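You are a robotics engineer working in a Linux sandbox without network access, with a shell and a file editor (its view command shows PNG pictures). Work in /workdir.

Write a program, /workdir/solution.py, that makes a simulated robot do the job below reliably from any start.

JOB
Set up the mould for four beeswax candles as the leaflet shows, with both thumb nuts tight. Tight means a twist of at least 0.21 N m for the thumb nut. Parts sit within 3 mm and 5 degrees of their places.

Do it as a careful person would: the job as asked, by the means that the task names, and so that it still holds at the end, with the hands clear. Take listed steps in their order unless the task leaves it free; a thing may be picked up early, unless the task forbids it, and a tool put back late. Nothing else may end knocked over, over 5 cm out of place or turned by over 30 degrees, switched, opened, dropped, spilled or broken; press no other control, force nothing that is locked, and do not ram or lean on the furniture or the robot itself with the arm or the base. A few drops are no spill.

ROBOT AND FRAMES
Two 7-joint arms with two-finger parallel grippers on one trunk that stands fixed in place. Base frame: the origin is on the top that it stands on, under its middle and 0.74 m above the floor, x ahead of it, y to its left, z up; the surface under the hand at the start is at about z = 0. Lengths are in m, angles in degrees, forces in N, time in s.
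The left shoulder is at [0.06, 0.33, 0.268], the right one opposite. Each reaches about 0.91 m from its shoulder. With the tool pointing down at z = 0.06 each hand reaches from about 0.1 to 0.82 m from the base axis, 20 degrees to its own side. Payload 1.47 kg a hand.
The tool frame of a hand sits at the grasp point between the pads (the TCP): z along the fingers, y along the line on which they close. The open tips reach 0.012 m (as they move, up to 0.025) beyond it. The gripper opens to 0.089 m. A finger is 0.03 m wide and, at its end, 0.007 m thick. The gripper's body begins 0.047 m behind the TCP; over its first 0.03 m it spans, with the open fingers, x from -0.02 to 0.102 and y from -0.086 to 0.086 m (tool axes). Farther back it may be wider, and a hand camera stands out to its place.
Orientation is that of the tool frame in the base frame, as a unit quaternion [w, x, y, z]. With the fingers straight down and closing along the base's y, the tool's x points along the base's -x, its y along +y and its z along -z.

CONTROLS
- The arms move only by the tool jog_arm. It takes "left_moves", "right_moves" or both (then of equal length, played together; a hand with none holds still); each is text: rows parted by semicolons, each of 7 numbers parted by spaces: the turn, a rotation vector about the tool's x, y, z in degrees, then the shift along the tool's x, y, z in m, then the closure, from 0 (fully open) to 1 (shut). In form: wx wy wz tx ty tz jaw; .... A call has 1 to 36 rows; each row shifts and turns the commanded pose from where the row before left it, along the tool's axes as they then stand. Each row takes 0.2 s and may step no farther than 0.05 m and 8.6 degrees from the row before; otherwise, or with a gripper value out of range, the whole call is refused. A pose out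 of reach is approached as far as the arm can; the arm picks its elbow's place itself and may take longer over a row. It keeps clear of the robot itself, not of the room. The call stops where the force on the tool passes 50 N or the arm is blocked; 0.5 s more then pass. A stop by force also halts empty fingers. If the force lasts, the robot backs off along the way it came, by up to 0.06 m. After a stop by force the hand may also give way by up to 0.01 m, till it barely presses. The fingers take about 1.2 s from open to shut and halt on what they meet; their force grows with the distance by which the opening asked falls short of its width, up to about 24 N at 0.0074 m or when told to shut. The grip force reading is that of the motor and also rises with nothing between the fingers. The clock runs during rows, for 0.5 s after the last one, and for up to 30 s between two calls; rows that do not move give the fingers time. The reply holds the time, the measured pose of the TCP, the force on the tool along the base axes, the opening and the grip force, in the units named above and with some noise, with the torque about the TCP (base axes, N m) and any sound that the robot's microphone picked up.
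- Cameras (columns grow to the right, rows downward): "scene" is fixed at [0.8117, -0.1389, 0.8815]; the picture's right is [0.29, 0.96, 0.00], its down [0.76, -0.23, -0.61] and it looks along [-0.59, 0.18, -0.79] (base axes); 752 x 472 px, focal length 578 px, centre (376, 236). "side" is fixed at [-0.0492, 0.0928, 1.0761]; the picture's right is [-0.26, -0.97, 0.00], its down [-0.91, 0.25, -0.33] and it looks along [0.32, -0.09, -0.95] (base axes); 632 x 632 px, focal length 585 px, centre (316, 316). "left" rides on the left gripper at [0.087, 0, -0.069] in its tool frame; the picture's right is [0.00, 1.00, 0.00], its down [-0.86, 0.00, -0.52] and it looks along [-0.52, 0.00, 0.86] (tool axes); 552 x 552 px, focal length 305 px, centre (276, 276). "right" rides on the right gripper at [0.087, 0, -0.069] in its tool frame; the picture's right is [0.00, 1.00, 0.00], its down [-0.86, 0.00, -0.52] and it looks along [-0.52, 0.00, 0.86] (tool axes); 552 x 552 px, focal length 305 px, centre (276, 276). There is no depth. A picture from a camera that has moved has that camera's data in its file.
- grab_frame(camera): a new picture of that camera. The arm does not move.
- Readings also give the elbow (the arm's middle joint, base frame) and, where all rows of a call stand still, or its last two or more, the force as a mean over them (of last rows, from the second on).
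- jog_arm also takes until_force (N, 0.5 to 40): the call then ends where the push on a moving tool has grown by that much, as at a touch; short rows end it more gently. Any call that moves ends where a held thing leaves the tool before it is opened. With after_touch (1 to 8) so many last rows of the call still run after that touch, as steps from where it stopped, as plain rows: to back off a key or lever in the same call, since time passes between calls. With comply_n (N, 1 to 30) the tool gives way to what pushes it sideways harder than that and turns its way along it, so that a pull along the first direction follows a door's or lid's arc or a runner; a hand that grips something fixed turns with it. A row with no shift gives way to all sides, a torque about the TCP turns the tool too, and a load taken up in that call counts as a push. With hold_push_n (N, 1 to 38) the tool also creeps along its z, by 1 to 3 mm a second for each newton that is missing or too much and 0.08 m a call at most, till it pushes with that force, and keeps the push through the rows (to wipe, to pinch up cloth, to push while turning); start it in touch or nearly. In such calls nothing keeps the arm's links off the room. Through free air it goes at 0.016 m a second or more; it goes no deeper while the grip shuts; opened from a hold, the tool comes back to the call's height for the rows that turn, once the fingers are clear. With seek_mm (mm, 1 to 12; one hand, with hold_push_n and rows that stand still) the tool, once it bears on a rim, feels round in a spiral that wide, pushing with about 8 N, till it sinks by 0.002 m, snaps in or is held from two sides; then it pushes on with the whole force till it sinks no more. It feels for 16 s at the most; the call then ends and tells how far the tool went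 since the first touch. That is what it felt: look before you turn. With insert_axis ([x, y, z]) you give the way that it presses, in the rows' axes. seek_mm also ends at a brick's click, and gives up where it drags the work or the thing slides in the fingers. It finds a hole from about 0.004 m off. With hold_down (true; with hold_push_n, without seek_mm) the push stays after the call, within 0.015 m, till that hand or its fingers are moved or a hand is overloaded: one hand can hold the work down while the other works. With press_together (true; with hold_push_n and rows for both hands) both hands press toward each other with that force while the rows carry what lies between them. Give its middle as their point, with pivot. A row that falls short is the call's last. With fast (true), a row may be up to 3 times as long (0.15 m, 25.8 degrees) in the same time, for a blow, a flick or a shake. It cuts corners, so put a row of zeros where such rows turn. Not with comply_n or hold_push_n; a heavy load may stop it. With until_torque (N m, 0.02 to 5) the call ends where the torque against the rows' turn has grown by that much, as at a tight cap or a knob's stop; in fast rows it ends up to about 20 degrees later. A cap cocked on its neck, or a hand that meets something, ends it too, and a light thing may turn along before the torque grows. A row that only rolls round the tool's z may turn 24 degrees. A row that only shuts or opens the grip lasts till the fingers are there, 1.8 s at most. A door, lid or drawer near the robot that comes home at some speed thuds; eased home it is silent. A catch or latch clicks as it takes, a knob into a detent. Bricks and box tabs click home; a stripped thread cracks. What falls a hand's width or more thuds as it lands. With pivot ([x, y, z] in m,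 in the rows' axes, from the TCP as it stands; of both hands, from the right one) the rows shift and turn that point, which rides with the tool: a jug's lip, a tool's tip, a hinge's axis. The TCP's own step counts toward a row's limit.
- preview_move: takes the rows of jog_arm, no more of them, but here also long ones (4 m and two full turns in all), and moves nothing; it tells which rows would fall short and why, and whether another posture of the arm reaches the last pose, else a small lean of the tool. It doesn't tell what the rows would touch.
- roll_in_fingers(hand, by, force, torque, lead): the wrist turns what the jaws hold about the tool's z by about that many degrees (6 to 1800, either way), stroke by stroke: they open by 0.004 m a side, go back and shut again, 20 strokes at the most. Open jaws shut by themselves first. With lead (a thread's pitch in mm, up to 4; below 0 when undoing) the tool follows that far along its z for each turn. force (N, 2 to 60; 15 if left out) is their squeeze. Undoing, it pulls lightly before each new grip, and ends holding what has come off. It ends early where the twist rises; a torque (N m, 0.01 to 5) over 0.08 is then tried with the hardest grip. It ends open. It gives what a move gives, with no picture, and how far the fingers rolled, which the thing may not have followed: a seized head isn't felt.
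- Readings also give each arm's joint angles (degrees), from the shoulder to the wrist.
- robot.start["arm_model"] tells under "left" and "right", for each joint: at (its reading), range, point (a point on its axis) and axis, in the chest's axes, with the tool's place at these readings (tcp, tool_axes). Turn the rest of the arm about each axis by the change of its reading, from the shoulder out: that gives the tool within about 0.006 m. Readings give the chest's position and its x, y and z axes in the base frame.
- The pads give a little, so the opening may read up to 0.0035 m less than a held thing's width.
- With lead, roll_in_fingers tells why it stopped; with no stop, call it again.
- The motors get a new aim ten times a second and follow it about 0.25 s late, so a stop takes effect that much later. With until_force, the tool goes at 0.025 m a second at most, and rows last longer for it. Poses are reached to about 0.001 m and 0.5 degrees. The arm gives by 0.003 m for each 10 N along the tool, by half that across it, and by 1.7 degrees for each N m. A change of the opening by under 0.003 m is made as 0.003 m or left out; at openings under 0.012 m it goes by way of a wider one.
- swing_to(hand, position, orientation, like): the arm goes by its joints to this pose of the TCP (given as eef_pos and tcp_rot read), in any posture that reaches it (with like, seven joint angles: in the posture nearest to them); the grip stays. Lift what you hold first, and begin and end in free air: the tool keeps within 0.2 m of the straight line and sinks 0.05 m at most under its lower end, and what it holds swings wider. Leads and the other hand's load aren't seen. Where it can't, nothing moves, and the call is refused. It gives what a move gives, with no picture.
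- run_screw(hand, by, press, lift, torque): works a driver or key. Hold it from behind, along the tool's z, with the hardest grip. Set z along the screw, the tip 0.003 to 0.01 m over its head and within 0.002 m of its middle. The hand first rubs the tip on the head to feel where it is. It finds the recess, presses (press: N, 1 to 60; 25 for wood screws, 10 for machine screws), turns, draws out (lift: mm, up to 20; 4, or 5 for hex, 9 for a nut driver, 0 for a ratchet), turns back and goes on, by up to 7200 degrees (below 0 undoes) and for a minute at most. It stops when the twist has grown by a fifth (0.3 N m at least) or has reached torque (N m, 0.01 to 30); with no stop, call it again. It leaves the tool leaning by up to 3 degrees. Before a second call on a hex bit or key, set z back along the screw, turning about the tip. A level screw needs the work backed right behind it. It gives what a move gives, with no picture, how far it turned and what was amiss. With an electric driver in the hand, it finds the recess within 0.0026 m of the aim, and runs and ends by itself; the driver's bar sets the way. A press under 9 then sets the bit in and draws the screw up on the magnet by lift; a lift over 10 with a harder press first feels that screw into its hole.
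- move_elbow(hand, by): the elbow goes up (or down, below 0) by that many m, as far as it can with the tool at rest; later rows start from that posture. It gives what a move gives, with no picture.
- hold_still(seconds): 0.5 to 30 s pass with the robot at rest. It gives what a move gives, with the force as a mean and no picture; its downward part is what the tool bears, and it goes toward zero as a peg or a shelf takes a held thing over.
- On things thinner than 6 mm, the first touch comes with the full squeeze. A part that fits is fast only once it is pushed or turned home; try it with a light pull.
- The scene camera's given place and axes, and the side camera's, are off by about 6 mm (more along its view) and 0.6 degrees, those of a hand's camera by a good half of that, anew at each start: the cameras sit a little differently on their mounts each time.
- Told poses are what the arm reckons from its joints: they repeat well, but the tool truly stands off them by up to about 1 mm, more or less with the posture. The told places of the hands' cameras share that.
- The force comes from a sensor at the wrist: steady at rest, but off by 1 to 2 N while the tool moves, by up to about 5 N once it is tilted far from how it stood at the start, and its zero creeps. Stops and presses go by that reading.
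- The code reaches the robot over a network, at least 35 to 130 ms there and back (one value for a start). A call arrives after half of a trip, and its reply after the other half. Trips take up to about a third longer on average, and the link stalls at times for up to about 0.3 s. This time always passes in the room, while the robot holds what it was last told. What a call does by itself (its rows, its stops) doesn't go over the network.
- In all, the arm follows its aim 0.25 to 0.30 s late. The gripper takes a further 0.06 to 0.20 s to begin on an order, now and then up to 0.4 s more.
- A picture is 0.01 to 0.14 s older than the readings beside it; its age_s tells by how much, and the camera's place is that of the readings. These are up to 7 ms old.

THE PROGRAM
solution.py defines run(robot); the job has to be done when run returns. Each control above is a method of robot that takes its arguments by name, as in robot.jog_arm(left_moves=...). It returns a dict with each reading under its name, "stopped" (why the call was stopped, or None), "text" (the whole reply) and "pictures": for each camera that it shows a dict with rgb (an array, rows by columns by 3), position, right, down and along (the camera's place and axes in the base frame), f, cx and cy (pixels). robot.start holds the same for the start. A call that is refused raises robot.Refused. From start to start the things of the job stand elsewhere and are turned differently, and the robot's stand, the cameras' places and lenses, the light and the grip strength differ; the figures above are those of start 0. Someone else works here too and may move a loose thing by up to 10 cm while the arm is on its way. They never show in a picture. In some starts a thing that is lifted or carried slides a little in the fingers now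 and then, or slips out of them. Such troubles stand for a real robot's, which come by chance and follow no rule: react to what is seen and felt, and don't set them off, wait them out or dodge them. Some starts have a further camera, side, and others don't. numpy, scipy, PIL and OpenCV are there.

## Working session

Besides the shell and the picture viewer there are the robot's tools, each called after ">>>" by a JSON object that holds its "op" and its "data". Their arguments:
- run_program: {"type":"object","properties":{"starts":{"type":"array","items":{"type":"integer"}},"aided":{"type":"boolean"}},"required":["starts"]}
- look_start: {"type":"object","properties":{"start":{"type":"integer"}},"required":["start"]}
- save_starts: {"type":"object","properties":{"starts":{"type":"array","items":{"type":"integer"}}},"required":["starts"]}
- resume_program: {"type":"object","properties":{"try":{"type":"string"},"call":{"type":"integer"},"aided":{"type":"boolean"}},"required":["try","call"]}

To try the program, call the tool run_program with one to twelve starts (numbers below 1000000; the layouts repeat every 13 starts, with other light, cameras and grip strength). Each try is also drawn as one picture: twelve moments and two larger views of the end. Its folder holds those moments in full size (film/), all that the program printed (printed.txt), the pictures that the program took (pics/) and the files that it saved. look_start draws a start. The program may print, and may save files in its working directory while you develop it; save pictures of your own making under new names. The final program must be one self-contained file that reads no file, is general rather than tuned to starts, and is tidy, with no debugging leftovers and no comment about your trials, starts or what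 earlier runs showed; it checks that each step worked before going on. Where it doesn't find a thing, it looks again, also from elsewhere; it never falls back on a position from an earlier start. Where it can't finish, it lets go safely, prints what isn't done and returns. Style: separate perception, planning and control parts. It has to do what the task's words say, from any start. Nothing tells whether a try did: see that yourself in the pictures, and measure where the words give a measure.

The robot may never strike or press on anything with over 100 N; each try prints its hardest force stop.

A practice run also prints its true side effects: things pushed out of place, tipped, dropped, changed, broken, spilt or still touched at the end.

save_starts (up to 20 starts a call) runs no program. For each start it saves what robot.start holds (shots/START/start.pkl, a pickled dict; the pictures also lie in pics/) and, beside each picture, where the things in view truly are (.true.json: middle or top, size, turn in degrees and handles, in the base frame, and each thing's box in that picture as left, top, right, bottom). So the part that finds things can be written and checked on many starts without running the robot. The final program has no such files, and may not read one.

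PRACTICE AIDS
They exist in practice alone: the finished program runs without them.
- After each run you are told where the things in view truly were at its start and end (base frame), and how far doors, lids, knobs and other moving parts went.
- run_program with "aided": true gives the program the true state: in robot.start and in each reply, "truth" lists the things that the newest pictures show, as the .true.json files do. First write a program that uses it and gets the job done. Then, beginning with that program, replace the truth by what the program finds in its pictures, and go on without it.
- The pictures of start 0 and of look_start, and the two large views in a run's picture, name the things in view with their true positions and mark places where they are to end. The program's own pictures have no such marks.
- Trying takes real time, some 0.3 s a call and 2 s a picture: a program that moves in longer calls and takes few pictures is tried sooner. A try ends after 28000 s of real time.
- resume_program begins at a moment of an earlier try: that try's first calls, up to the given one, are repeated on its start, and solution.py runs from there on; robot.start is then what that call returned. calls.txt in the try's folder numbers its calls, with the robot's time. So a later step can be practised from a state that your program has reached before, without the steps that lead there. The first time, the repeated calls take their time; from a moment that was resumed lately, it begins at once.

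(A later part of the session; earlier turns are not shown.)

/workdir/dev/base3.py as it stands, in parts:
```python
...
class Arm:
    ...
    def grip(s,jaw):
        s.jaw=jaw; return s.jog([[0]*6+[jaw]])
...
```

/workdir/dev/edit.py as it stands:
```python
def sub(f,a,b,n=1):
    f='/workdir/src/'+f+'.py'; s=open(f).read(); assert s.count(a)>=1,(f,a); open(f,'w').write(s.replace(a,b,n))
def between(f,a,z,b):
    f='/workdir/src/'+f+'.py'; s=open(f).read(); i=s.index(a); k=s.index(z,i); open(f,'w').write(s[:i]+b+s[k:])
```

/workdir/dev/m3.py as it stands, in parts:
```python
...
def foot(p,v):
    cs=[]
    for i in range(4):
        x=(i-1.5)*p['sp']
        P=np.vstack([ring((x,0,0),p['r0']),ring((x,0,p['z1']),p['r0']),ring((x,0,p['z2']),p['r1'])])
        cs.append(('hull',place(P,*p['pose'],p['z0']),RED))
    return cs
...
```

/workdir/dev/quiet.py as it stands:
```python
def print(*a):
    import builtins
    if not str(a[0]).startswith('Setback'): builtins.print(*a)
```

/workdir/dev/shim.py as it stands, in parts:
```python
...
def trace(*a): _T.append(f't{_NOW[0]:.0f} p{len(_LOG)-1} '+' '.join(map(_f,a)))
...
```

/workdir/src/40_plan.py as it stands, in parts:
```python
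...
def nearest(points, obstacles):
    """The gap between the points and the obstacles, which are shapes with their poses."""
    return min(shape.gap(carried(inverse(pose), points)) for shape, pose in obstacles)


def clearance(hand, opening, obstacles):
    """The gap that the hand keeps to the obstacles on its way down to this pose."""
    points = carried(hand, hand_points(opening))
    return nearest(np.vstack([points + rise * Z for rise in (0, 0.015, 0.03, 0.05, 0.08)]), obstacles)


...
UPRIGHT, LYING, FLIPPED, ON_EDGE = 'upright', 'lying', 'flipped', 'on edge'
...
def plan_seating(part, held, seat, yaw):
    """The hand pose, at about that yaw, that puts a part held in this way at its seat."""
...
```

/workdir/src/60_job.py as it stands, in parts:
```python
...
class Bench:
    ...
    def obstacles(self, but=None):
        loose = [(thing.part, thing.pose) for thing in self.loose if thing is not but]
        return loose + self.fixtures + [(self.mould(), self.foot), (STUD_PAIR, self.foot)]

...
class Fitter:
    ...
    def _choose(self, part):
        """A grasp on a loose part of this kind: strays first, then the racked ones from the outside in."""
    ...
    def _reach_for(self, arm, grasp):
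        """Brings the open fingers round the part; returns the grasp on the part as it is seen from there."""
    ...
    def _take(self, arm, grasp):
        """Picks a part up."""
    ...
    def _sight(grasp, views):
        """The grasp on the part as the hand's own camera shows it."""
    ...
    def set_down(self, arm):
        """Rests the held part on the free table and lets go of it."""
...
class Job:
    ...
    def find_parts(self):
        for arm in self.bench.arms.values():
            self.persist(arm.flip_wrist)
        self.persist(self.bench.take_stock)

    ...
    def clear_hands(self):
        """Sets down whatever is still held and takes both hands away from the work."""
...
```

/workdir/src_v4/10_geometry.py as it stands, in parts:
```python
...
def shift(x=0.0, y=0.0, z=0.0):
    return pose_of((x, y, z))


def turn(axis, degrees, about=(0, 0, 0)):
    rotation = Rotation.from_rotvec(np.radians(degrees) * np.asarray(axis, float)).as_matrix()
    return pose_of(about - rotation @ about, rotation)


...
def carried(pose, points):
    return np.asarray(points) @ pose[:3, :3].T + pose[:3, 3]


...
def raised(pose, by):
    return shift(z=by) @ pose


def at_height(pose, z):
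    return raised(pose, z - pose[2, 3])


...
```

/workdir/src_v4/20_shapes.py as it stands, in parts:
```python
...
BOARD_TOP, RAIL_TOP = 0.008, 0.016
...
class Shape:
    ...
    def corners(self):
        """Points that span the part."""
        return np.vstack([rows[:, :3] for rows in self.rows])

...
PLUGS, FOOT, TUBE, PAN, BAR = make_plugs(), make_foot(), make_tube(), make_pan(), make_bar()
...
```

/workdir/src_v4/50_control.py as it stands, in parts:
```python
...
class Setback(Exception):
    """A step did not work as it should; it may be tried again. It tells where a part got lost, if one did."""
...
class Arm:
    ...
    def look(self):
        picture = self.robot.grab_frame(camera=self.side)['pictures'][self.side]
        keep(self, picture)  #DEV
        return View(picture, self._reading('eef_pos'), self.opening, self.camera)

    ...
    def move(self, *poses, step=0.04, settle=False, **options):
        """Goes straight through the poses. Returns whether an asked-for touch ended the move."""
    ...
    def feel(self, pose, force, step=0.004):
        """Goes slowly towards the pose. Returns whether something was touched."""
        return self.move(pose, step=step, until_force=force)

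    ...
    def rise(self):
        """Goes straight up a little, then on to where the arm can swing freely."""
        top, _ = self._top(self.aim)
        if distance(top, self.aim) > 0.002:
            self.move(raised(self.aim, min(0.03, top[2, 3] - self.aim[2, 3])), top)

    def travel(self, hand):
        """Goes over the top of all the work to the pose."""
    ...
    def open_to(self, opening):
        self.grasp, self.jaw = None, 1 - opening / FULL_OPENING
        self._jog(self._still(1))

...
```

>>> {"op": "run_program", "data": {"starts": [44,47]}}

```text
start 44: the program ran to its end; ended at 681 s after 305 calls; force stops 0; side effects: none; picture: runs/048_start44/film.png
truly, at the start (base frame, m): mould foot middle [0.204, 0.029, 0.063], turned -91.0 degrees; mould tube middle [0.208, -0.18, 0.048], turned -90.0 degrees; wick pin middle [0.358, -0.156, 0.065], turned -90.0 degrees; mould tube middle [0.208, -0.28, 0.048], turned -90.0 degrees; wick pin middle [0.358, -0.206, 0.065], turned -90.0 degrees; mould tube middle [0.288, -0.18, 0.048], turned -90.0 degrees; wick pin middle [0.357, -0.255, 0.065], turned -90.0 degrees; mould tube middle [0.288, -0.28, 0.048], turned -90.0 degrees; wick pin middle [0.358, -0.306, 0.065], turned -90.0 degrees; pouring pan middle [0.328, 0.326, 0.025], turned -91.0 degrees; wick bar middle [0.256, 0.327, 0.021], turned -91.0 degrees; thumb nut middle [0.197, 0.377, 0.015], turned -91.0 degrees; thumb nut middle [0.196, 0.277, 0.015], turned -91.0 degrees; mould pan board middle [0.268, 0.326, 0.008], turned -91.0 degrees; mould leaflet middle [0.589, 0.037, 0.133], turned -92.0 degrees; mould tube board middle [0.273, -0.23, 0.027], turned -90.0 degrees
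truly, at the end (base frame, m): mould foot middle [0.204, 0.029, 0.063], turned -91.0 degrees; mould tube middle [0.208, -0.18, 0.048], turned -90.0 degrees; wick pin middle [0.358, -0.156, 0.065], turned -90.0 degrees; mould tube middle [0.208, -0.28, 0.048], turned -90.0 degrees; wick pin middle [0.358, -0.206, 0.065], turned -90.0 degrees; mould tube middle [0.288, -0.18, 0.048], turned -90.0 degrees; wick pin middle [0.357, -0.255, 0.065], turned -90.0 degrees; mould tube middle [0.288, -0.28, 0.048], turned -90.0 degrees; wick pin middle [0.358, -0.306, 0.065], turned -90.0 degrees; pouring pan middle [0.328, 0.326, 0.025], turned -91.0 degrees; wick bar middle [0.337, 0.027, 0.005], turned -91.0 degrees; thumb nut middle [0.197, 0.377, 0.015], turned -91.0 degrees; thumb nut middle [0.196, 0.277, 0.015], turned -91.0 degrees; yellow t-shirt middle [0.287, -0.485, 0.033], its own corners (two of the hem, then the upper outer ends) [[0.29, -0.551, 0.002], [0.292, -0.495, 0.001], [0.385, -0.457, 0.001], [0.209, -0.542, 0.006]], the middle of its top edge [0.293, -0.403, 0.002], 20% lying open; mould pan board middle [0.268, 0.326, 0.008], turned -91.0 degrees; mould tube board middle [0.273, -0.23, 0.027], turned -90.0 degrees
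end t 681.2

start 47: the program ran to its end; ended at 856 s after 381 calls; force stops 0; side effects: none; picture: runs/048_start47/film.png
truly, at the start (base frame, m): mould foot middle [0.217, 0.024, 0.063], turned -89.0 degrees; mould tube middle [0.208, -0.18, 0.048], turned -90.0 degrees; wick pin middle [0.358, -0.156, 0.065], turned -90.0 degrees; mould tube middle [0.208, -0.28, 0.048], turned -90.0 degrees; wick pin middle [0.358, -0.206, 0.065], turned -90.0 degrees; mould tube middle [0.288, -0.18, 0.048], turned -90.0 degrees; wick pin middle [0.357, -0.255, 0.065], turned -90.0 degrees; mould tube middle [0.288, -0.28, 0.048], turned -90.0 degrees; wick pin middle [0.357, -0.306, 0.065], turned -90.0 degrees; pouring pan middle [0.34, 0.318, 0.025], turned -89.0 degrees; wick bar middle [0.268, 0.317, 0.021], turned -89.0 degrees; thumb nut middle [0.208, 0.367, 0.015], turned -89.0 degrees; thumb nut middle [0.209, 0.267, 0.015], turned -89.0 degrees; mould pan board middle [0.28, 0.318, 0.008], turned -89.0 degrees; mould tube board middle [0.273, -0.23, 0.027], turned -90.0 degrees; mould leaflet middle [0.582, -0.058, 0.133], turned -82.0 degrees
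truly, at the end (base frame, m): mould foot middle [0.217, 0.024, 0.063], turned -89.0 degrees; mould tube middle [0.208, -0.18, 0.048], turned -90.0 degrees; wick pin middle [0.358, -0.156, 0.065], turned -90.0 degrees; mould tube middle [0.208, -0.28, 0.048], turned -90.0 degrees; wick pin middle [0.358, -0.206, 0.065], turned -90.0 degrees; mould tube middle [0.288, -0.18, 0.048], turned -90.0 degrees; wick pin middle [0.357, -0.255, 0.065], turned -90.0 degrees; mould tube middle [0.288, -0.28, 0.048], turned -90.0 degrees; wick pin middle [0.357, -0.306, 0.065], turned -90.0 degrees; pouring pan middle [0.339, 0.318, 0.025], turned -89.0 degrees; wick bar middle [0.352, 0.026, 0.005], turned -89.0 degrees; thumb nut middle [0.207, 0.366, 0.015], turned -89.0 degrees; thumb nut middle [0.208, 0.266, 0.015], turned -89.0 degrees; yellow t-shirt middle [0.287, -0.485, 0.033], its own corners (two of the hem, then the upper outer ends) [[0.29, -0.551, 0.002], [0.292, -0.495, 0.001], [0.385, -0.457, 0.001], [0.209, -0.543, 0.006]], the middle of its top edge [0.293, -0.403, 0.002], 20% lying open; mould pan board middle [0.279, 0.317, 0.008], turned -89.0 degrees; mould tube board middle [0.273, -0.23, 0.027], turned -90.0 degrees
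end t 856.1
```

```bash
cd /workdir; for s in 44 47; do echo == $s; grep -E "SETBACK|toppled|drop|took|STOP|CRASH" runs/048_start$s/trace.txt | cut -c1-170; done
```

```text
== 44
t93 p17 took wick bar left <256.5 326.7 35.7|128.0 126.6 0.2> 17.8 27.5
t100 p17 drop 74 0.1
t139 p21 SETBACK the wick bar is no longer where it was
t179 p26 took wick bar left <460.1 344.1 25.8|-127.7 -125.6 0.5> 17.8 26.6
t186 p26 drop 30 0.09
t229 p31 took wick bar left <471.6 399.8 25.9|-126.2 -127.7 0.2> 17.8 26.6
t237 p31 drop 60 0.13
t280 p36 toppled <445.8 343.2 38.6|-133.7 -118.3 1.0> <421.4 345.9 40.9|-133.5 -118.5 1.1>
t318 p41 took wick bar left <433.9 402.8 26.4|-136.0 -113.1 3.4> 18.5 27.4
t326 p41 drop 40 0.12
t367 p46 took wick bar left <439.8 401.1 25.6|-126.4 -127.5 0.7> 17.8 26.7
t375 p46 drop 55 0.11
t419 p51 took wick bar left <451.6 399.6 25.9|-126.7 -127.1 -0.2> 17.8 26.5
t427 p51 drop 58 0.15
t470 p56 took wick bar left <475.4 399.8 26.1|-124.1 -129.9 -0.2> 17.8 27.0
t479 p56 drop 65 0.1
t525 p61 toppled <469.3 341.3 38.3|-125.7 -126.7 0.5> <493.3 341.3 40.0|-125.6 -127.0 0.2>
t566 p66 took wick bar left <487.1 399.8 25.6|-123.6 -130.7 -0.4> 17.8 26.9
t574 p66 drop 64 0.12
t616 p71 took wick bar left <460.4 401.7 25.9|-127.7 -125.6 0.9> 17.8 27.3
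t624 p71 drop 42 0.12
t663 p76 took wick bar left <450.0 401.2 25.9|-128.7 -125.1 0.2> 17.8 26.6
== 47
t94 p17 took wick bar left <268.2 316.3 36.1|126.3 128.1 0.2> 17.9 27.9
t100 p17 drop 58 0.09
t143 p22 took wick bar left <479.9 398.9 25.6|129.4 123.8 1.6> 17.9 28.0
t151 p22 drop 52 0.1
t193 p27 took wick bar left <443.5 399.4 25.5|130.1 123.7 0.4> 17.9 28.1
t202 p27 drop 74 0.12
t245 p32 took wick bar left <446.2 397.1 25.8|120.8 132.3 1.6> 17.9 27.4
t252 p32 drop 43 0.14
t294 p37 took wick bar left <451.7 399.3 25.8|-125.1 -129.1 0.2> 17.9 28.5
t302 p37 drop 51 0.13
t342 p42 took wick bar left <458.1 399.9 25.5|125.9 127.7 0.9> 17.9 28.0
t350 p42 drop 31 0.13
t391 p47 took wick bar left <407.6 402.8 33.9|130.2 123.3 1.3> 0 23.0
t392 p47 SETBACK the fingers missed the wick bar
t432 p51 SETBACK the fingers met something above the wick bar
t474 p56 took wick bar left <399.9 374.1 34.0|125.1 128.7 1.3> 0 23.4
t475 p56 SETBACK the fingers missed the wick bar
t518 p61 took wick bar left <399.5 433.3 34.0|124.1 129.1 1.4> 0 23.3
t519 p61 SETBACK the fingers missed the wick bar
t561 p66 took wick bar left <398.5 397.1 38.0|-117.9 -120.3 -15.0> 0 23.0
t562 p66 SETBACK the fingers missed the wick bar
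t606 p71 took wick bar left <397.8 463.1 33.9|-125.9 -128.5 0.4> 0 22.8
t607 p71 SETBACK the fingers missed the wick bar
t613 p71 drop 69 0.13
t654 p76 took wick bar left <401.8 343.3 34.0|-129.7 -124.7 -0.2> 0 21.9
t655 p76 SETBACK the fingers missed the wick bar
t696 p81 STOP left <405.1 367.1 36.2|-117.9 -121.3 -16.2> stopped in row 1 (left hand): the held thing left the tool; the commanded pose is now the measured one
t696 p81 SETBACK the left arm was stopped: stopped in row 1 (left hand): the held thing left the tool; the commanded pose is now the measured one
t734 p86 took wick bar left <418.0 402.6 25.7|119.6 133.6 1.1> 17.9 27.9
t742 p86 drop 58 0.12
t786 p91 took wick bar left <452.4 400.4 25.2|128.5 126.0 0.2> 17.9 28.2
t793 p91 drop 44 0.15
t837 p96 took wick bar left <435.9 401.4 25.5|126.1 127.7 0.4> 17.9 28.0
```

```bash
cd /workdir; cat dev/see.py; sed -n '/^t350/,/^t480/p' runs/048_start47/trace.txt | cut -c1-200
```

```text
exec(open('/workdir/dev/lib.py').read())
vs=loadm(sys.argv[1],eval(sys.argv[2])); sc=float(sys.argv[3]) if len(sys.argv)>3 else 0.7
show([(v,[]) for v in vs],sc=sc,cols=min(len(vs),int(sys.argv[4]) if len(sys.argv)>4 else 3))
t350 p42 drop 31 0.13
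t351 p42 SOUND heard thud
t368 p45 closer wick bar [0.45 0.4  0.01]  bar:upr[408 403   5]t0e1.30h0.9
t368 p45 plan  bar:upr[408 403   5]t0e1.30h0.9 [left 0.018 0.001 0 180 0 0 False]
t386 p46 see <-0.3 0.4 0.2|-0.6 -0.2 0.0> 1.35 0.87 1.35
t389 p46 miss [-1.4  0.3 -0.4] [ 0.1 -0.1  0.1]
t389 p47 see <-0.2 0.6 -0.3|1.5 0.1 0.1> 1.24 0.86 1.3
t391 p47 took wick bar left <407.6 402.8 33.9|130.2 123.3 1.3> 0 23.0
t392 p47 SETBACK the fingers missed the wick bar
t409 p50 closer wick bar [0.41 0.4  0.  ]  bar:upr[400 404   5]t0e1.31h0.9  bar:on [415 378   5]t6e0.86h0.8
t409 p50 plan  bar:upr[400 404   5]t0e1.31h0.9 [left 0.018 0.002 0 180 0 0 False]
t429 p51 see <-0.1 0.7 -0.1|0.3 -0.2 0.0> 1.36 0.85 1.36
t432 p51 SETBACK the fingers met something above the wick bar
t448 p54 closer wick bar [0.4 0.4 0. ]  bar:upr[400 404   5]t0e1.31h0.9  bar:on [415 382   4]t6e0.87h0.8
t448 p54 plan  bar:upr[400 404   5]t0e1.31h0.9 [left 0.018 0.002 -0.03 180 0 0 False]
t468 p55 see <-0.4 0.5 -0.2|-0.7 -0.3 -0.0> 1.37 0.89 1.37
t472 p56 see <-0.1 0.3 -0.4|0.7 0.2 -0.0> 1.29 0.89 1.29
t474 p56 took wick bar left <399.9 374.1 34.0|125.1 128.7 1.3> 0 23.4
t475 p56 SETBACK the fingers missed the wick bar
t477 p56 miss [-0.2 -1.3  0.5] [ 0.2 -0.1  0.2]
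t492 p59 closer wick bar [0.4  0.4  0.01]  bar:upr[401 404   4]t0e1.32h0.9
t492 p59 plan  bar:upr[401 404   4]t0e1.32h0.9 [left 0.018 0.002 0.03 180 0 0 False]
t512 p60 see <-0.5 0.1 0.2|-0.9 -0.3 0.0> 1.35 0.81 1.35
t516 p61 see <-0.1 0.3 0.0|0.5 0.0 0.0> 1.29 0.81 1.27
t518 p61 took wick bar left <399.5 433.3 34.0|124.1 129.1 1.4> 0 23.3
t519 p61 SETBACK the fingers missed the wick bar
t536 p64 closer wick bar [0.4 0.4 0. ]  bar:upr[399 404   5]t0e1.28h0.9  bar:on [414 380   5]t2e0.81h0.8
t536 p64 plan  bar:upr[399 404   5]t0e1.28h0.9 [left 0.018 0.002 0 180 -15 0 False]
t556 p65 see <-0.5 0.8 -0.0|0.2 -0.3 -0.1> 1.36 0.95 1.36
t560 p65 miss [0.2 1.3 0. ] [-0.   0.   0.2]
t560 p66 see <0.1 0.1 -0.3|0.0 0.1 0.0> 1.34 0.96 1.34
t561 p66 took wick bar left <398.5 397.1 38.0|-117.9 -120.3 -15.0> 0 23.0
t562 p66 SETBACK the fingers missed the wick bar
t564 p66 miss [-0.9 -1.   0.8] [ 0.3 -0.2 -0.1]
t579 p69 closer wick bar [0.4 0.4 0. ]  bar:upr[399 404   5]t0e1.29h0.9  bar:on [414 375   6]t4e0.79h0.8
t579 p69 plan  bar:upr[399 404   5]t0e1.29h0.9 [left 0.018 0.002 0.06 180 0 0 False]
t600 p70 see <-0.0 0.5 -0.0|0.4 -0.2 -0.0> 1.34 0.74 1.34
t604 p71 see <0.0 -0.1 0.2|-0.4 -0.1 0.0> 1.32 0.78 1.31
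t606 p71 took wick bar left <397.8 463.1 33.9|-125.9 -128.5 0.4> 0 22.8
t607 p71 SETBACK the fingers missed the wick bar
t613 p71 drop 69 0.13
t632 p74 closer wick bar [0.45 0.4  0.01]  bar:upr[406 404   5]t1e1.29h0.9
t632 p74 plan  bar:upr[406 404   5]t1e1.29h0.9 [left 0.018 0.002 -0.06 180 0 0 False]
t649 p75 see <-0.2 1.3 0.5|0.6 -0.5 -0.0> 1.37 0.95 1.37
t652 p76 see <0.0 -0.1 -0.2|-0.3 0.1 -0.0> 1.35 0.95 1.34
t654 p76 took wick bar left <401.8 343.3 34.0|-129.7 -124.7 -0.2> 0 21.9
t655 p76 SETBACK the fingers missed the wick bar
t671 p79 closer wick bar [0.41 0.4  0.  ]  bar:upr[406 404   5]t1e1.31h0.9
t671 p79 plan  bar:upr[406 404   5]t1e1.31h0.9 [left 0.018 0.002 -0.03 180 -15 0 False]
t690 p80 see <-0.3 0.9 -0.1|-0.2 -0.3 -0.1> 1.37 0.96 1.37
t694 p81 see <-0.1 0.1 -0.1|0.0 0.0 0.0> 1.36 0.96 1.35
t696 p81 STOP left <405.1 367.1 36.2|-117.9 -121.3 -16.2> stopped in row 1 (left hand): the held thing left the tool; the commanded pose is now the measured one
t696 p81 SETBACK the left arm was stopped: stopped in row 1 (left hand): the held thing left the tool; the commanded pose is now the measured one
t712 p84 closer wick bar [0.41 0.4  0.  ]  bar:upr[419 403   5]t1e1.31h1.0  bar:on [429 421  24]t0e0.66h0.9
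t712 p84 plan  bar:upr[419 403   5]t1e1.31h1.0 [left 0.018 0.001 0 180 0 0 False]
t730 p85 see <-0.3 0.8 -0.1|0.1 -0.2 -0.0> 1.36 0.98 1.36
t732 p86 see <0.0 -0.2 -0.1|-0.7 0.0 -0.0> 1.34 0.97 1.34
t734 p86 took wick bar left <418.0 402.6 25.7|119.6 133.6 1.1> 17.9 27.9
t734 p86 way out [0.   0.   0.01]
t742 p86 drop 58 0.12
t744 p86 SOUND heard thud
t761 p89 closer wick bar [0.45 0.4  0.01]  bar:upr[454 401   5]t1e1.25h1.0  bar:on [464 383  24]t4e0.72h0.9
t761 p89 plan  bar:upr[454 401   5]t1e1.25h1.0 [left 0.018 0.001 0 180 0 0 False]
t781 p90 see <-0.4 0.8 -0.4|0.5 -0.1 0.0> 1.37 0.94 1.37
t784 p91 see <0.0 0.3 -0.0|0.5 0.0 0.0> 1.32 0.94 1.31
t786 p91 took wick bar left <452.4 400.4 25.2|128.5 126.0 0.2> 17.9 28.2
t786 p91 way out [0.   0.   0.01]
t793 p91 drop 44 0.15
t795 p91 SOUND heard thud
t812 p94 closer wick bar [0.45 0.4  0.01]  bar:upr[437 402   5]t1e1.29h1.0
t812 p94 plan  bar:upr[437 402   5]t1e1.29h1.0 [left 0.018 0.001 0 180 0 0 False]
t833 p95 see <-0.4 0.5 -0.4|0.0 -0.2 0.0> 1.36 0.98 1.36
t835 p96 see <0.0 0.3 0.1|0.6 0.0 -0.0> 1.28 0.98 1.22
t837 p96 took wick bar left <435.9 401.4 25.5|126.1 127.7 0.4> 17.9 28.0
t837 p96 way out [0.   0.   0.01]
t848 p96 set down True <-0.4 -0.3 1.1|-0.0 0.2 0.1> <351.8 24.7 25.4|-126.7 -127.7 -0.2>
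t852 p96 miss [ 0.9  1.4 -0.2] [-0.   0.2  0.2]
```

```bash
cd /workdir; python3 dev/see.py runs/048_start47 "[45,47,56,66]" 0.9 2; grep -n "def show" -A14 dev/lib.py | head -30
```

```text
15:def show(items,out='/workdir/v/a.png',sc=1,cols=3,crop=None,mask=False):
16-    ims=[]
17-    for v,sp in items:
18-        im=v.image[...,::-1].copy()
19-        if mask: im[v.free<0.5]=im[v.free<0.5]*0.7+(70,0,0)
20-        im=cv2.resize(np.clip(im,0,255).astype(np.uint8),None,fx=sc,fy=sc,interpolation=cv2.INTER_CUBIC if sc>=1 else cv2.INTER_AREA); al=[]
21-        for s,p in sp:
22-            _,px,_=v.outline(s,p)
23-            if not len(px): continue
24-            px=px[v.shows(px)]; al.append(px)
25-            for q in px: cv2.circle(im,tuple(((q+0.5)*sc*4-2).astype(int)),3,(0,255,255),-1,cv2.LINE_AA,2)
26-        if crop:
27-            al=np.concatenate(al) if al and sum(map(len,al)) else np.array([[276,276]])
28-            c=(np.clip((al.min(0)+al.max(0))/2,crop/2+1,551-crop/2)*sc).astype(int); h=int(crop*sc/2)
29-            im=im[c[1]-h:c[1]+h,c[0]-h:c[0]+h]Traceback (most recent call last):
  File "/workdir/dev/see.py", line 2, in <module>
    vs=loadm(sys.argv[1],eval(sys.argv[2])); sc=float(sys.argv[3]) if len(sys.argv)>3 else 0.7
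  File "<string>", line 45, in loadm
FileNotFoundError: [Errno 2] No such file or directory: '/workdir/runs/runs/048_start47/log.pkl'
```

```bash
cd /workdir; python3 dev/see.py 048_start47 "[45,47,56,66]" 0.9 2
```

```text
(no output)
```

View /workdir/v/a.png

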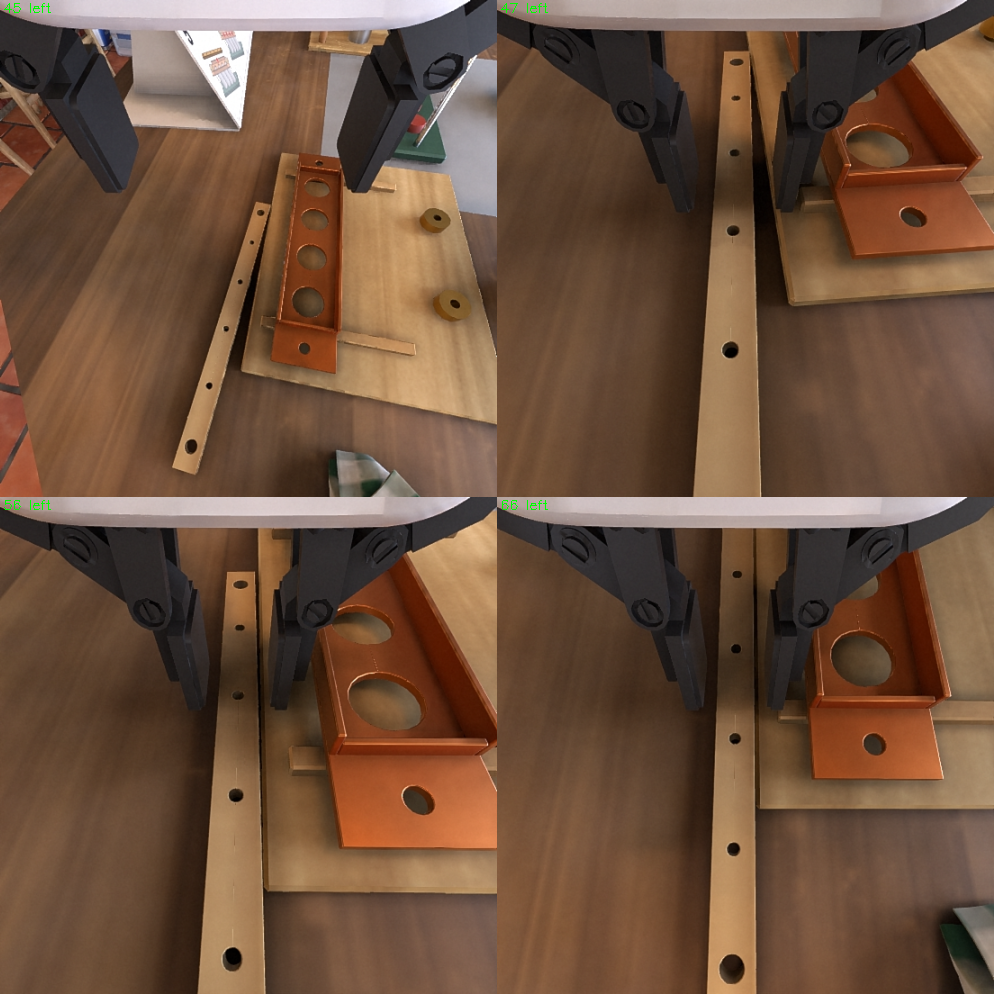

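```bash
cd /workdir; cat > /tmp/e.py <<'EOF'
exec(open('/workdir/dev/edit.py').read())
between('40_plan','def plan_toppling','def plan_seating','''def plan_push(grasp, obstacles, last_push):
    """A push on the part by one of the open fingers: to a free side, and not the last push's side if it can be."""
    def merit(push):
        body = carried(shift(*push) @ grasp.thing.pose, grasp.thing.rest.looks.corners())
        room = min(clearance(shift(*push) @ grasp.hand, grasp.grip.opening, obstacles), nearest(body, obstacles))
        return min(room, 0.001), -push @ last_push, room

    return max((side * grasp.hand[:3, 1] for side in (0.024, -0.024)), key=merit)


''')
between('60_job','''        if arm.feel(grasp.hand, 5, 0.005):''','''    def _take(''','''        if arm.feel(grasp.hand, 5, 0.005):
            short = arm.aim[2, 3] - grasp.hand[2, 3]
            arm.move(raised(arm.aim, 0.001))
            if short > 0.005:
                if short < BOARD_TOP + 0.001 and not thing.rest.racked:
                    self._push(arm, grasp)
                raise Setback(f'the fingers met something beside the {thing.part.name}')
        return self._sight(grasp, views + [arm.look()])

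    def _push(self, arm, grasp):
        """Pushes the part between the open fingers aside, which frees it from a board's edge or tips it over."""
        self.last_push = plan_push(grasp, self.bench.obstacles(), self.last_push)
        arm.feel(shift(*self.last_push) @ arm.aim, 7, 0.003)
        trace('pushed', self.last_push, arm.pose)  #DEV
        arm.rise()

    def _topple(self, arm, grasp):
        """Tips the bar from its edge onto its face."""
        grasp = self._reach_for(arm, grasp)
        arm.move(raised(grasp.hand, 0.001))
        self._push(arm, grasp)

''')
EOF
python3 /tmp/e.py; sed -n '/def _reach_for/,/def _take/p' src/60_job.py
cat > dev/f.py <<'EOF'
def experiment(j,robot):
    j.find_parts(); b=j.bench; f=j.fitter; rng=np.random.default_rng(int(b.foot[0,3]*1e6))
    pan=[t for t in b.loose if t.part is PAN][0].pose
    if pan[0,1]<0: pan=pan@turn(Z,180)
    for n in range(4):
        for _ in range(8):
            try:
                g=f._choose(BAR); arm=b.arms[g.side]
                if g.attitude==ON_EDGE: f._topple(arm,g); continue
                f._take(arm,g); break
            except Setback as s:
                trace('SETBACK',s)
                if s.lost_at is not None: b.last_seen=s.lost_at
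        if n==3 or not arm.grasp: break
        seat=at_height(pan@shift(rng.uniform(-0.04,0.04),0.05+0.009+(0.002,0.004,0.007)[n]),0.012)
        try:
            p=plan_seating(BAR,arm.held,seat,-90)
            arm.travel(p); trace('drop',p)
            arm.open_to(0.03); arm.rise()
        except Setback as s: trace('SETBACK',s); arm.grasp and arm.open_to(0.04)
        b.last_seen=seat[:3,3]*(1,1,0)
    if arm.grasp: f.set_down(arm)
    j.clear_hands()
EOF
dev/build.sh dev/quiet.py dev/f.py
```

```text
    def _reach_for(self, arm, grasp):
        """Brings the open fingers round the part; returns the grasp on the part as it is seen from there."""
        bench, thing = self.bench, grasp.thing
        bench.make_way_for(arm)
        self.failed_grasps.append(grasp.hand)
        arm.rise()
        arm.open_to(grasp.grip.opening)
        arm.travel(raised(grasp.hand, 0.04))
        bench.loose = [other for other in bench.loose if np.linalg.norm(other.middle - thing.middle) > 0.001]
        bench.last_seen = thing.middle
        views = [arm.look()]
        grasp = self._sight(grasp, views)
        arm.move(raised(grasp.hand, 0.03))
        if arm.feel(grasp.hand, 5, 0.005):
            short = arm.aim[2, 3] - grasp.hand[2, 3]
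            arm.move(raised(arm.aim, 0.001))
            if short > 0.005:
                if short < BOARD_TOP + 0.001 and not thing.rest.racked:
                    self._push(arm, grasp)
                raise Setback(f'the fingers met something beside the {thing.part.name}')
        return self._sight(grasp, views + [arm.look()])

    def _push(self, arm, grasp):
        """Pushes the part between the open fingers aside, which frees it from a board's edge or tips it over."""
        self.last_push = plan_push(grasp, self.bench.obstacles(), self.last_push)
        arm.feel(shift(*self.last_push) @ arm.aim, 7, 0.003)
        trace('pushed', self.last_push, arm.pose)  #DEV
        arm.rise()

    def _topple(self, arm, grasp):
        """Tips the bar from its edge onto its face."""
        grasp = self._reach_for(arm, grasp)
        arm.move(raised(grasp.hand, 0.001))
        self._push(arm, grasp)

    def _take(self, arm, grasp):
built 2021
```

>>> {"op": "run_program", "data": {"starts": [44,47]}}

```text
start 44: the program ran to its end; ended at 586 s after 252 calls; force stops 0; side effects: none; picture: runs/049_start44/film.png
truly, at the start (base frame, m): mould foot middle [0.204, 0.029, 0.063], turned -91.0 degrees; mould tube middle [0.208, -0.18, 0.048], turned -90.0 degrees; wick pin middle [0.358, -0.156, 0.065], turned -90.0 degrees; mould tube middle [0.208, -0.28, 0.048], turned -90.0 degrees; wick pin middle [0.358, -0.206, 0.065], turned -90.0 degrees; mould tube middle [0.288, -0.18, 0.048], turned -90.0 degrees; wick pin middle [0.357, -0.255, 0.065], turned -90.0 degrees; mould tube middle [0.288, -0.28, 0.048], turned -90.0 degrees; wick pin middle [0.358, -0.306, 0.065], turned -90.0 degrees; pouring pan middle [0.328, 0.326, 0.025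], turned -91.0 degrees; wick bar middle [0.256, 0.327, 0.021], turned -91.0 degrees; thumb nut middle [0.197, 0.377, 0.015], turned -91.0 degrees; thumb nut middle [0.196, 0.277, 0.015], turned -91.0 degrees; mould pan board middle [0.268, 0.326, 0.008], turned -91.0 degrees; mould leaflet middle [0.589, 0.037, 0.133], turned -92.0 degrees; mould tube board middle [0.273, -0.23, 0.027], turned -90.0 degrees
truly, at the end (base frame, m): mould foot middle [0.204, 0.029, 0.063], turned -91.0 degrees; mould tube middle [0.208, -0.18, 0.048], turned -90.0 degrees; wick pin middle [0.358, -0.156, 0.065], turned -90.0 degrees; mould tube middle [0.208, -0.28, 0.048], turned -90.0 degrees; wick pin middle [0.358, -0.206, 0.065], turned -90.0 degrees; mould tube middle [0.288, -0.18, 0.048], turned -90.0 degrees; wick pin middle [0.357, -0.255, 0.065], turned -90.0 degrees; mould tube middle [0.288, -0.28, 0.048], turned -90.0 degrees; wick pin middle [0.358, -0.306, 0.065], turned -90.0 degrees; pouring pan middle [0.328, 0.326, 0.025], turned -91.0 degrees; wick bar middle [0.338, 0.027, 0.005], turned -91.0 degrees; thumb nut middle [0.197, 0.377, 0.015], turned -91.0 degrees; thumb nut middle [0.196, 0.277, 0.015], turned -91.0 degrees; yellow t-shirt middle [0.287, -0.485, 0.033], its own corners (two of the hem, then the upper outer ends) [[0.29, -0.551, 0.002], [0.292, -0.495, 0.001], [0.385, -0.457, 0.001], [0.209, -0.542, 0.006]], the middle of its top edge [0.293, -0.403, 0.002], 20% lying open; mould pan board middle [0.268, 0.326, 0.008], turned -91.0 degrees; mould tube board middle [0.273, -0.23, 0.027], turned -90.0 degrees
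end t 585.6

start 47: the program ran to its end; ended at 462 s after 204 calls; force stops 0; side effects: none; picture: runs/049_start47/film.png
truly, at the start (base frame, m): mould foot middle [0.217, 0.024, 0.063], turned -89.0 degrees; mould tube middle [0.208, -0.18, 0.048], turned -90.0 degrees; wick pin middle [0.358, -0.156, 0.065], turned -90.0 degrees; mould tube middle [0.208, -0.28, 0.048], turned -90.0 degrees; wick pin middle [0.358, -0.206, 0.065], turned -90.0 degrees; mould tube middle [0.288, -0.18, 0.048], turned -90.0 degrees; wick pin middle [0.357, -0.255, 0.065], turned -90.0 degrees; mould tube middle [0.288, -0.28, 0.048], turned -90.0 degrees; wick pin middle [0.357, -0.306, 0.065], turned -90.0 degrees; pouring pan middle [0.34, 0.318, 0.025], turned -89.0 degrees; wick bar middle [0.268, 0.317, 0.021], turned -89.0 degrees; thumb nut middle [0.208, 0.367, 0.015], turned -89.0 degrees; thumb nut middle [0.209, 0.267, 0.015], turned -89.0 degrees; mould pan board middle [0.28, 0.318, 0.008], turned -89.0 degrees; mould tube board middle [0.273, -0.23, 0.027], turned -90.0 degrees; mould leaflet middle [0.582, -0.058, 0.133], turned -82.0 degrees
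truly, at the end (base frame, m): mould foot middle [0.217, 0.024, 0.063], turned -89.0 degrees; mould tube middle [0.208, -0.18, 0.048], turned -90.0 degrees; wick pin middle [0.358, -0.156, 0.065], turned -90.0 degrees; mould tube middle [0.208, -0.28, 0.048], turned -90.0 degrees; wick pin middle [0.358, -0.206, 0.065], turned -90.0 degrees; mould tube middle [0.288, -0.18, 0.048], turned -90.0 degrees; wick pin middle [0.357, -0.255, 0.065], turned -90.0 degrees; mould tube middle [0.288, -0.28, 0.048], turned -90.0 degrees; wick pin middle [0.357, -0.306, 0.065], turned -90.0 degrees; pouring pan middle [0.34, 0.318, 0.025], turned -89.0 degrees; wick bar middle [0.352, 0.026, 0.005], turned -89.0 degrees; thumb nut middle [0.208, 0.367, 0.015], turned -89.0 degrees; thumb nut middle [0.209, 0.267, 0.015], turned -89.0 degrees; yellow t-shirt middle [0.287, -0.485, 0.033], its own corners (two of the hem, then the upper outer ends) [[0.29, -0.551, 0.002], [0.292, -0.495, 0.001], [0.385, -0.457, 0.001], [0.209, -0.543, 0.006]], the middle of its top edge [0.293, -0.403, 0.002], 20% lying open; mould pan board middle [0.28, 0.318, 0.008], turned -89.0 degrees; mould tube board middle [0.273, -0.23, 0.027], turned -90.0 degrees
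end t 462.3
```

```bash
cd /workdir; for s in 44 47; do echo == $s; grep -E "SETBACK|pushed|drop|took|STOP|CRASH" runs/049_start$s/trace.txt | cut -c1-170; done
```

```text
== 44
t95 p17 took wick bar left <257.1 326.1 36.1|-128.1 -126.3 -0.4> 17.8 27.5
t100 p17 drop <389.1 291.7 32.1|-128.0 -126.4 -0.3>
t142 p21 pushed [ 0.02 -0.    0.  ] <414.1 292.0 35.3|-127.9 -126.5 -0.5>
t144 p21 SETBACK the fingers met something beside the wick bar
t185 p25 pushed [ 0.02 -0.   -0.  ] <418.7 292.8 34.3|-127.0 -126.6 0.7>
t186 p25 SETBACK the fingers met something beside the wick bar
t225 p30 took wick bar left <407.3 298.0 28.9|124.4 119.4 -13.9> 17.8 26.5
t233 p30 drop <392.1 365.5 40.4|121.8 120.3 -12.7>
t276 p34 pushed [ 0.02 -0.   -0.  ] <408.4 359.1 33.8|-126.9 -125.1 2.5>
t277 p34 SETBACK the fingers met something beside the wick bar
t319 p38 pushed [ 0.02 -0.   -0.  ] <414.7 360.4 33.7|125.5 -126.9 -2.3>
t321 p38 SETBACK the fingers met something beside the wick bar
t357 p42 pushed [ 0.02 -0.   -0.  ] <421.5 359.4 34.0|-127.7 -125.5 1.3>
t359 p42 SETBACK the fingers met something beside the wick bar
t397 p47 took wick bar left <407.8 365.6 28.7|120.2 124.9 -15.5> 18.5 27.0
t404 p47 drop <394.5 319.5 40.9|121.9 120.4 -12.5>
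t446 p51 pushed [ 0.02 -0.   -0.  ] <418.7 313.0 34.2|-127.2 -126.3 0.9>
t448 p51 SETBACK the fingers met something beside the wick bar
t487 p55 pushed [ 0.02  0.   -0.  ] <418.5 313.6 34.2|-125.2 -127.4 1.3>
t488 p55 SETBACK the fingers met something beside the wick bar
t530 p59 pushed [0.02 0.   0.  ] <426.4 315.3 34.9|-128.2 126.0 -0.9>
t532 p59 SETBACK the fingers met something beside the wick bar
t567 p64 took wick bar left <413.2 314.0 25.9|-125.9 -127.9 -0.0> 17.8 26.8
== 47
t94 p17 took wick bar left <268.8 316.7 35.7|-126.7 -127.6 -0.2> 17.9 28.1
t99 p17 drop <401.1 343.1 31.7|-126.6 -127.8 -0.2>
t142 p21 pushed [0.02 0.   0.  ] <426.9 343.1 34.1|126.3 127.8 0.2>
t144 p21 SETBACK the fingers met something beside the wick bar
t185 p25 pushed [0.02 0.   0.  ] <435.8 342.5 34.0|126.2 127.7 0.2>
t186 p25 SETBACK the fingers met something beside the wick bar
t223 p30 took wick bar left <421.5 343.0 25.7|126.5 126.1 1.8> 17.9 27.7
t230 p30 drop <403.0 351.5 38.4|-126.7 -127.9 -0.0>
t273 p34 pushed [0.02 0.   0.  ] <424.9 351.2 34.0|126.9 127.3 0.2>
t275 p34 SETBACK the fingers met something beside the wick bar
t314 p38 pushed [0.02 0.   0.  ] <435.0 351.3 34.1|126.9 127.1 0.2>
t316 p38 SETBACK the fingers met something beside the wick bar
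t354 p43 took wick bar left <418.9 350.8 25.5|127.8 124.6 1.8> 17.9 27.7
t361 p43 drop <406.3 328.4 37.8|-126.6 -127.9 -0.1>
t403 p47 pushed [0.02 0.   0.  ] <430.8 328.7 34.1|126.7 127.4 0.2>
t404 p47 SETBACK the fingers met something beside the wick bar
t443 p52 took wick bar left <416.1 328.9 25.0|125.8 127.8 0.4> 17.9 27.8
```

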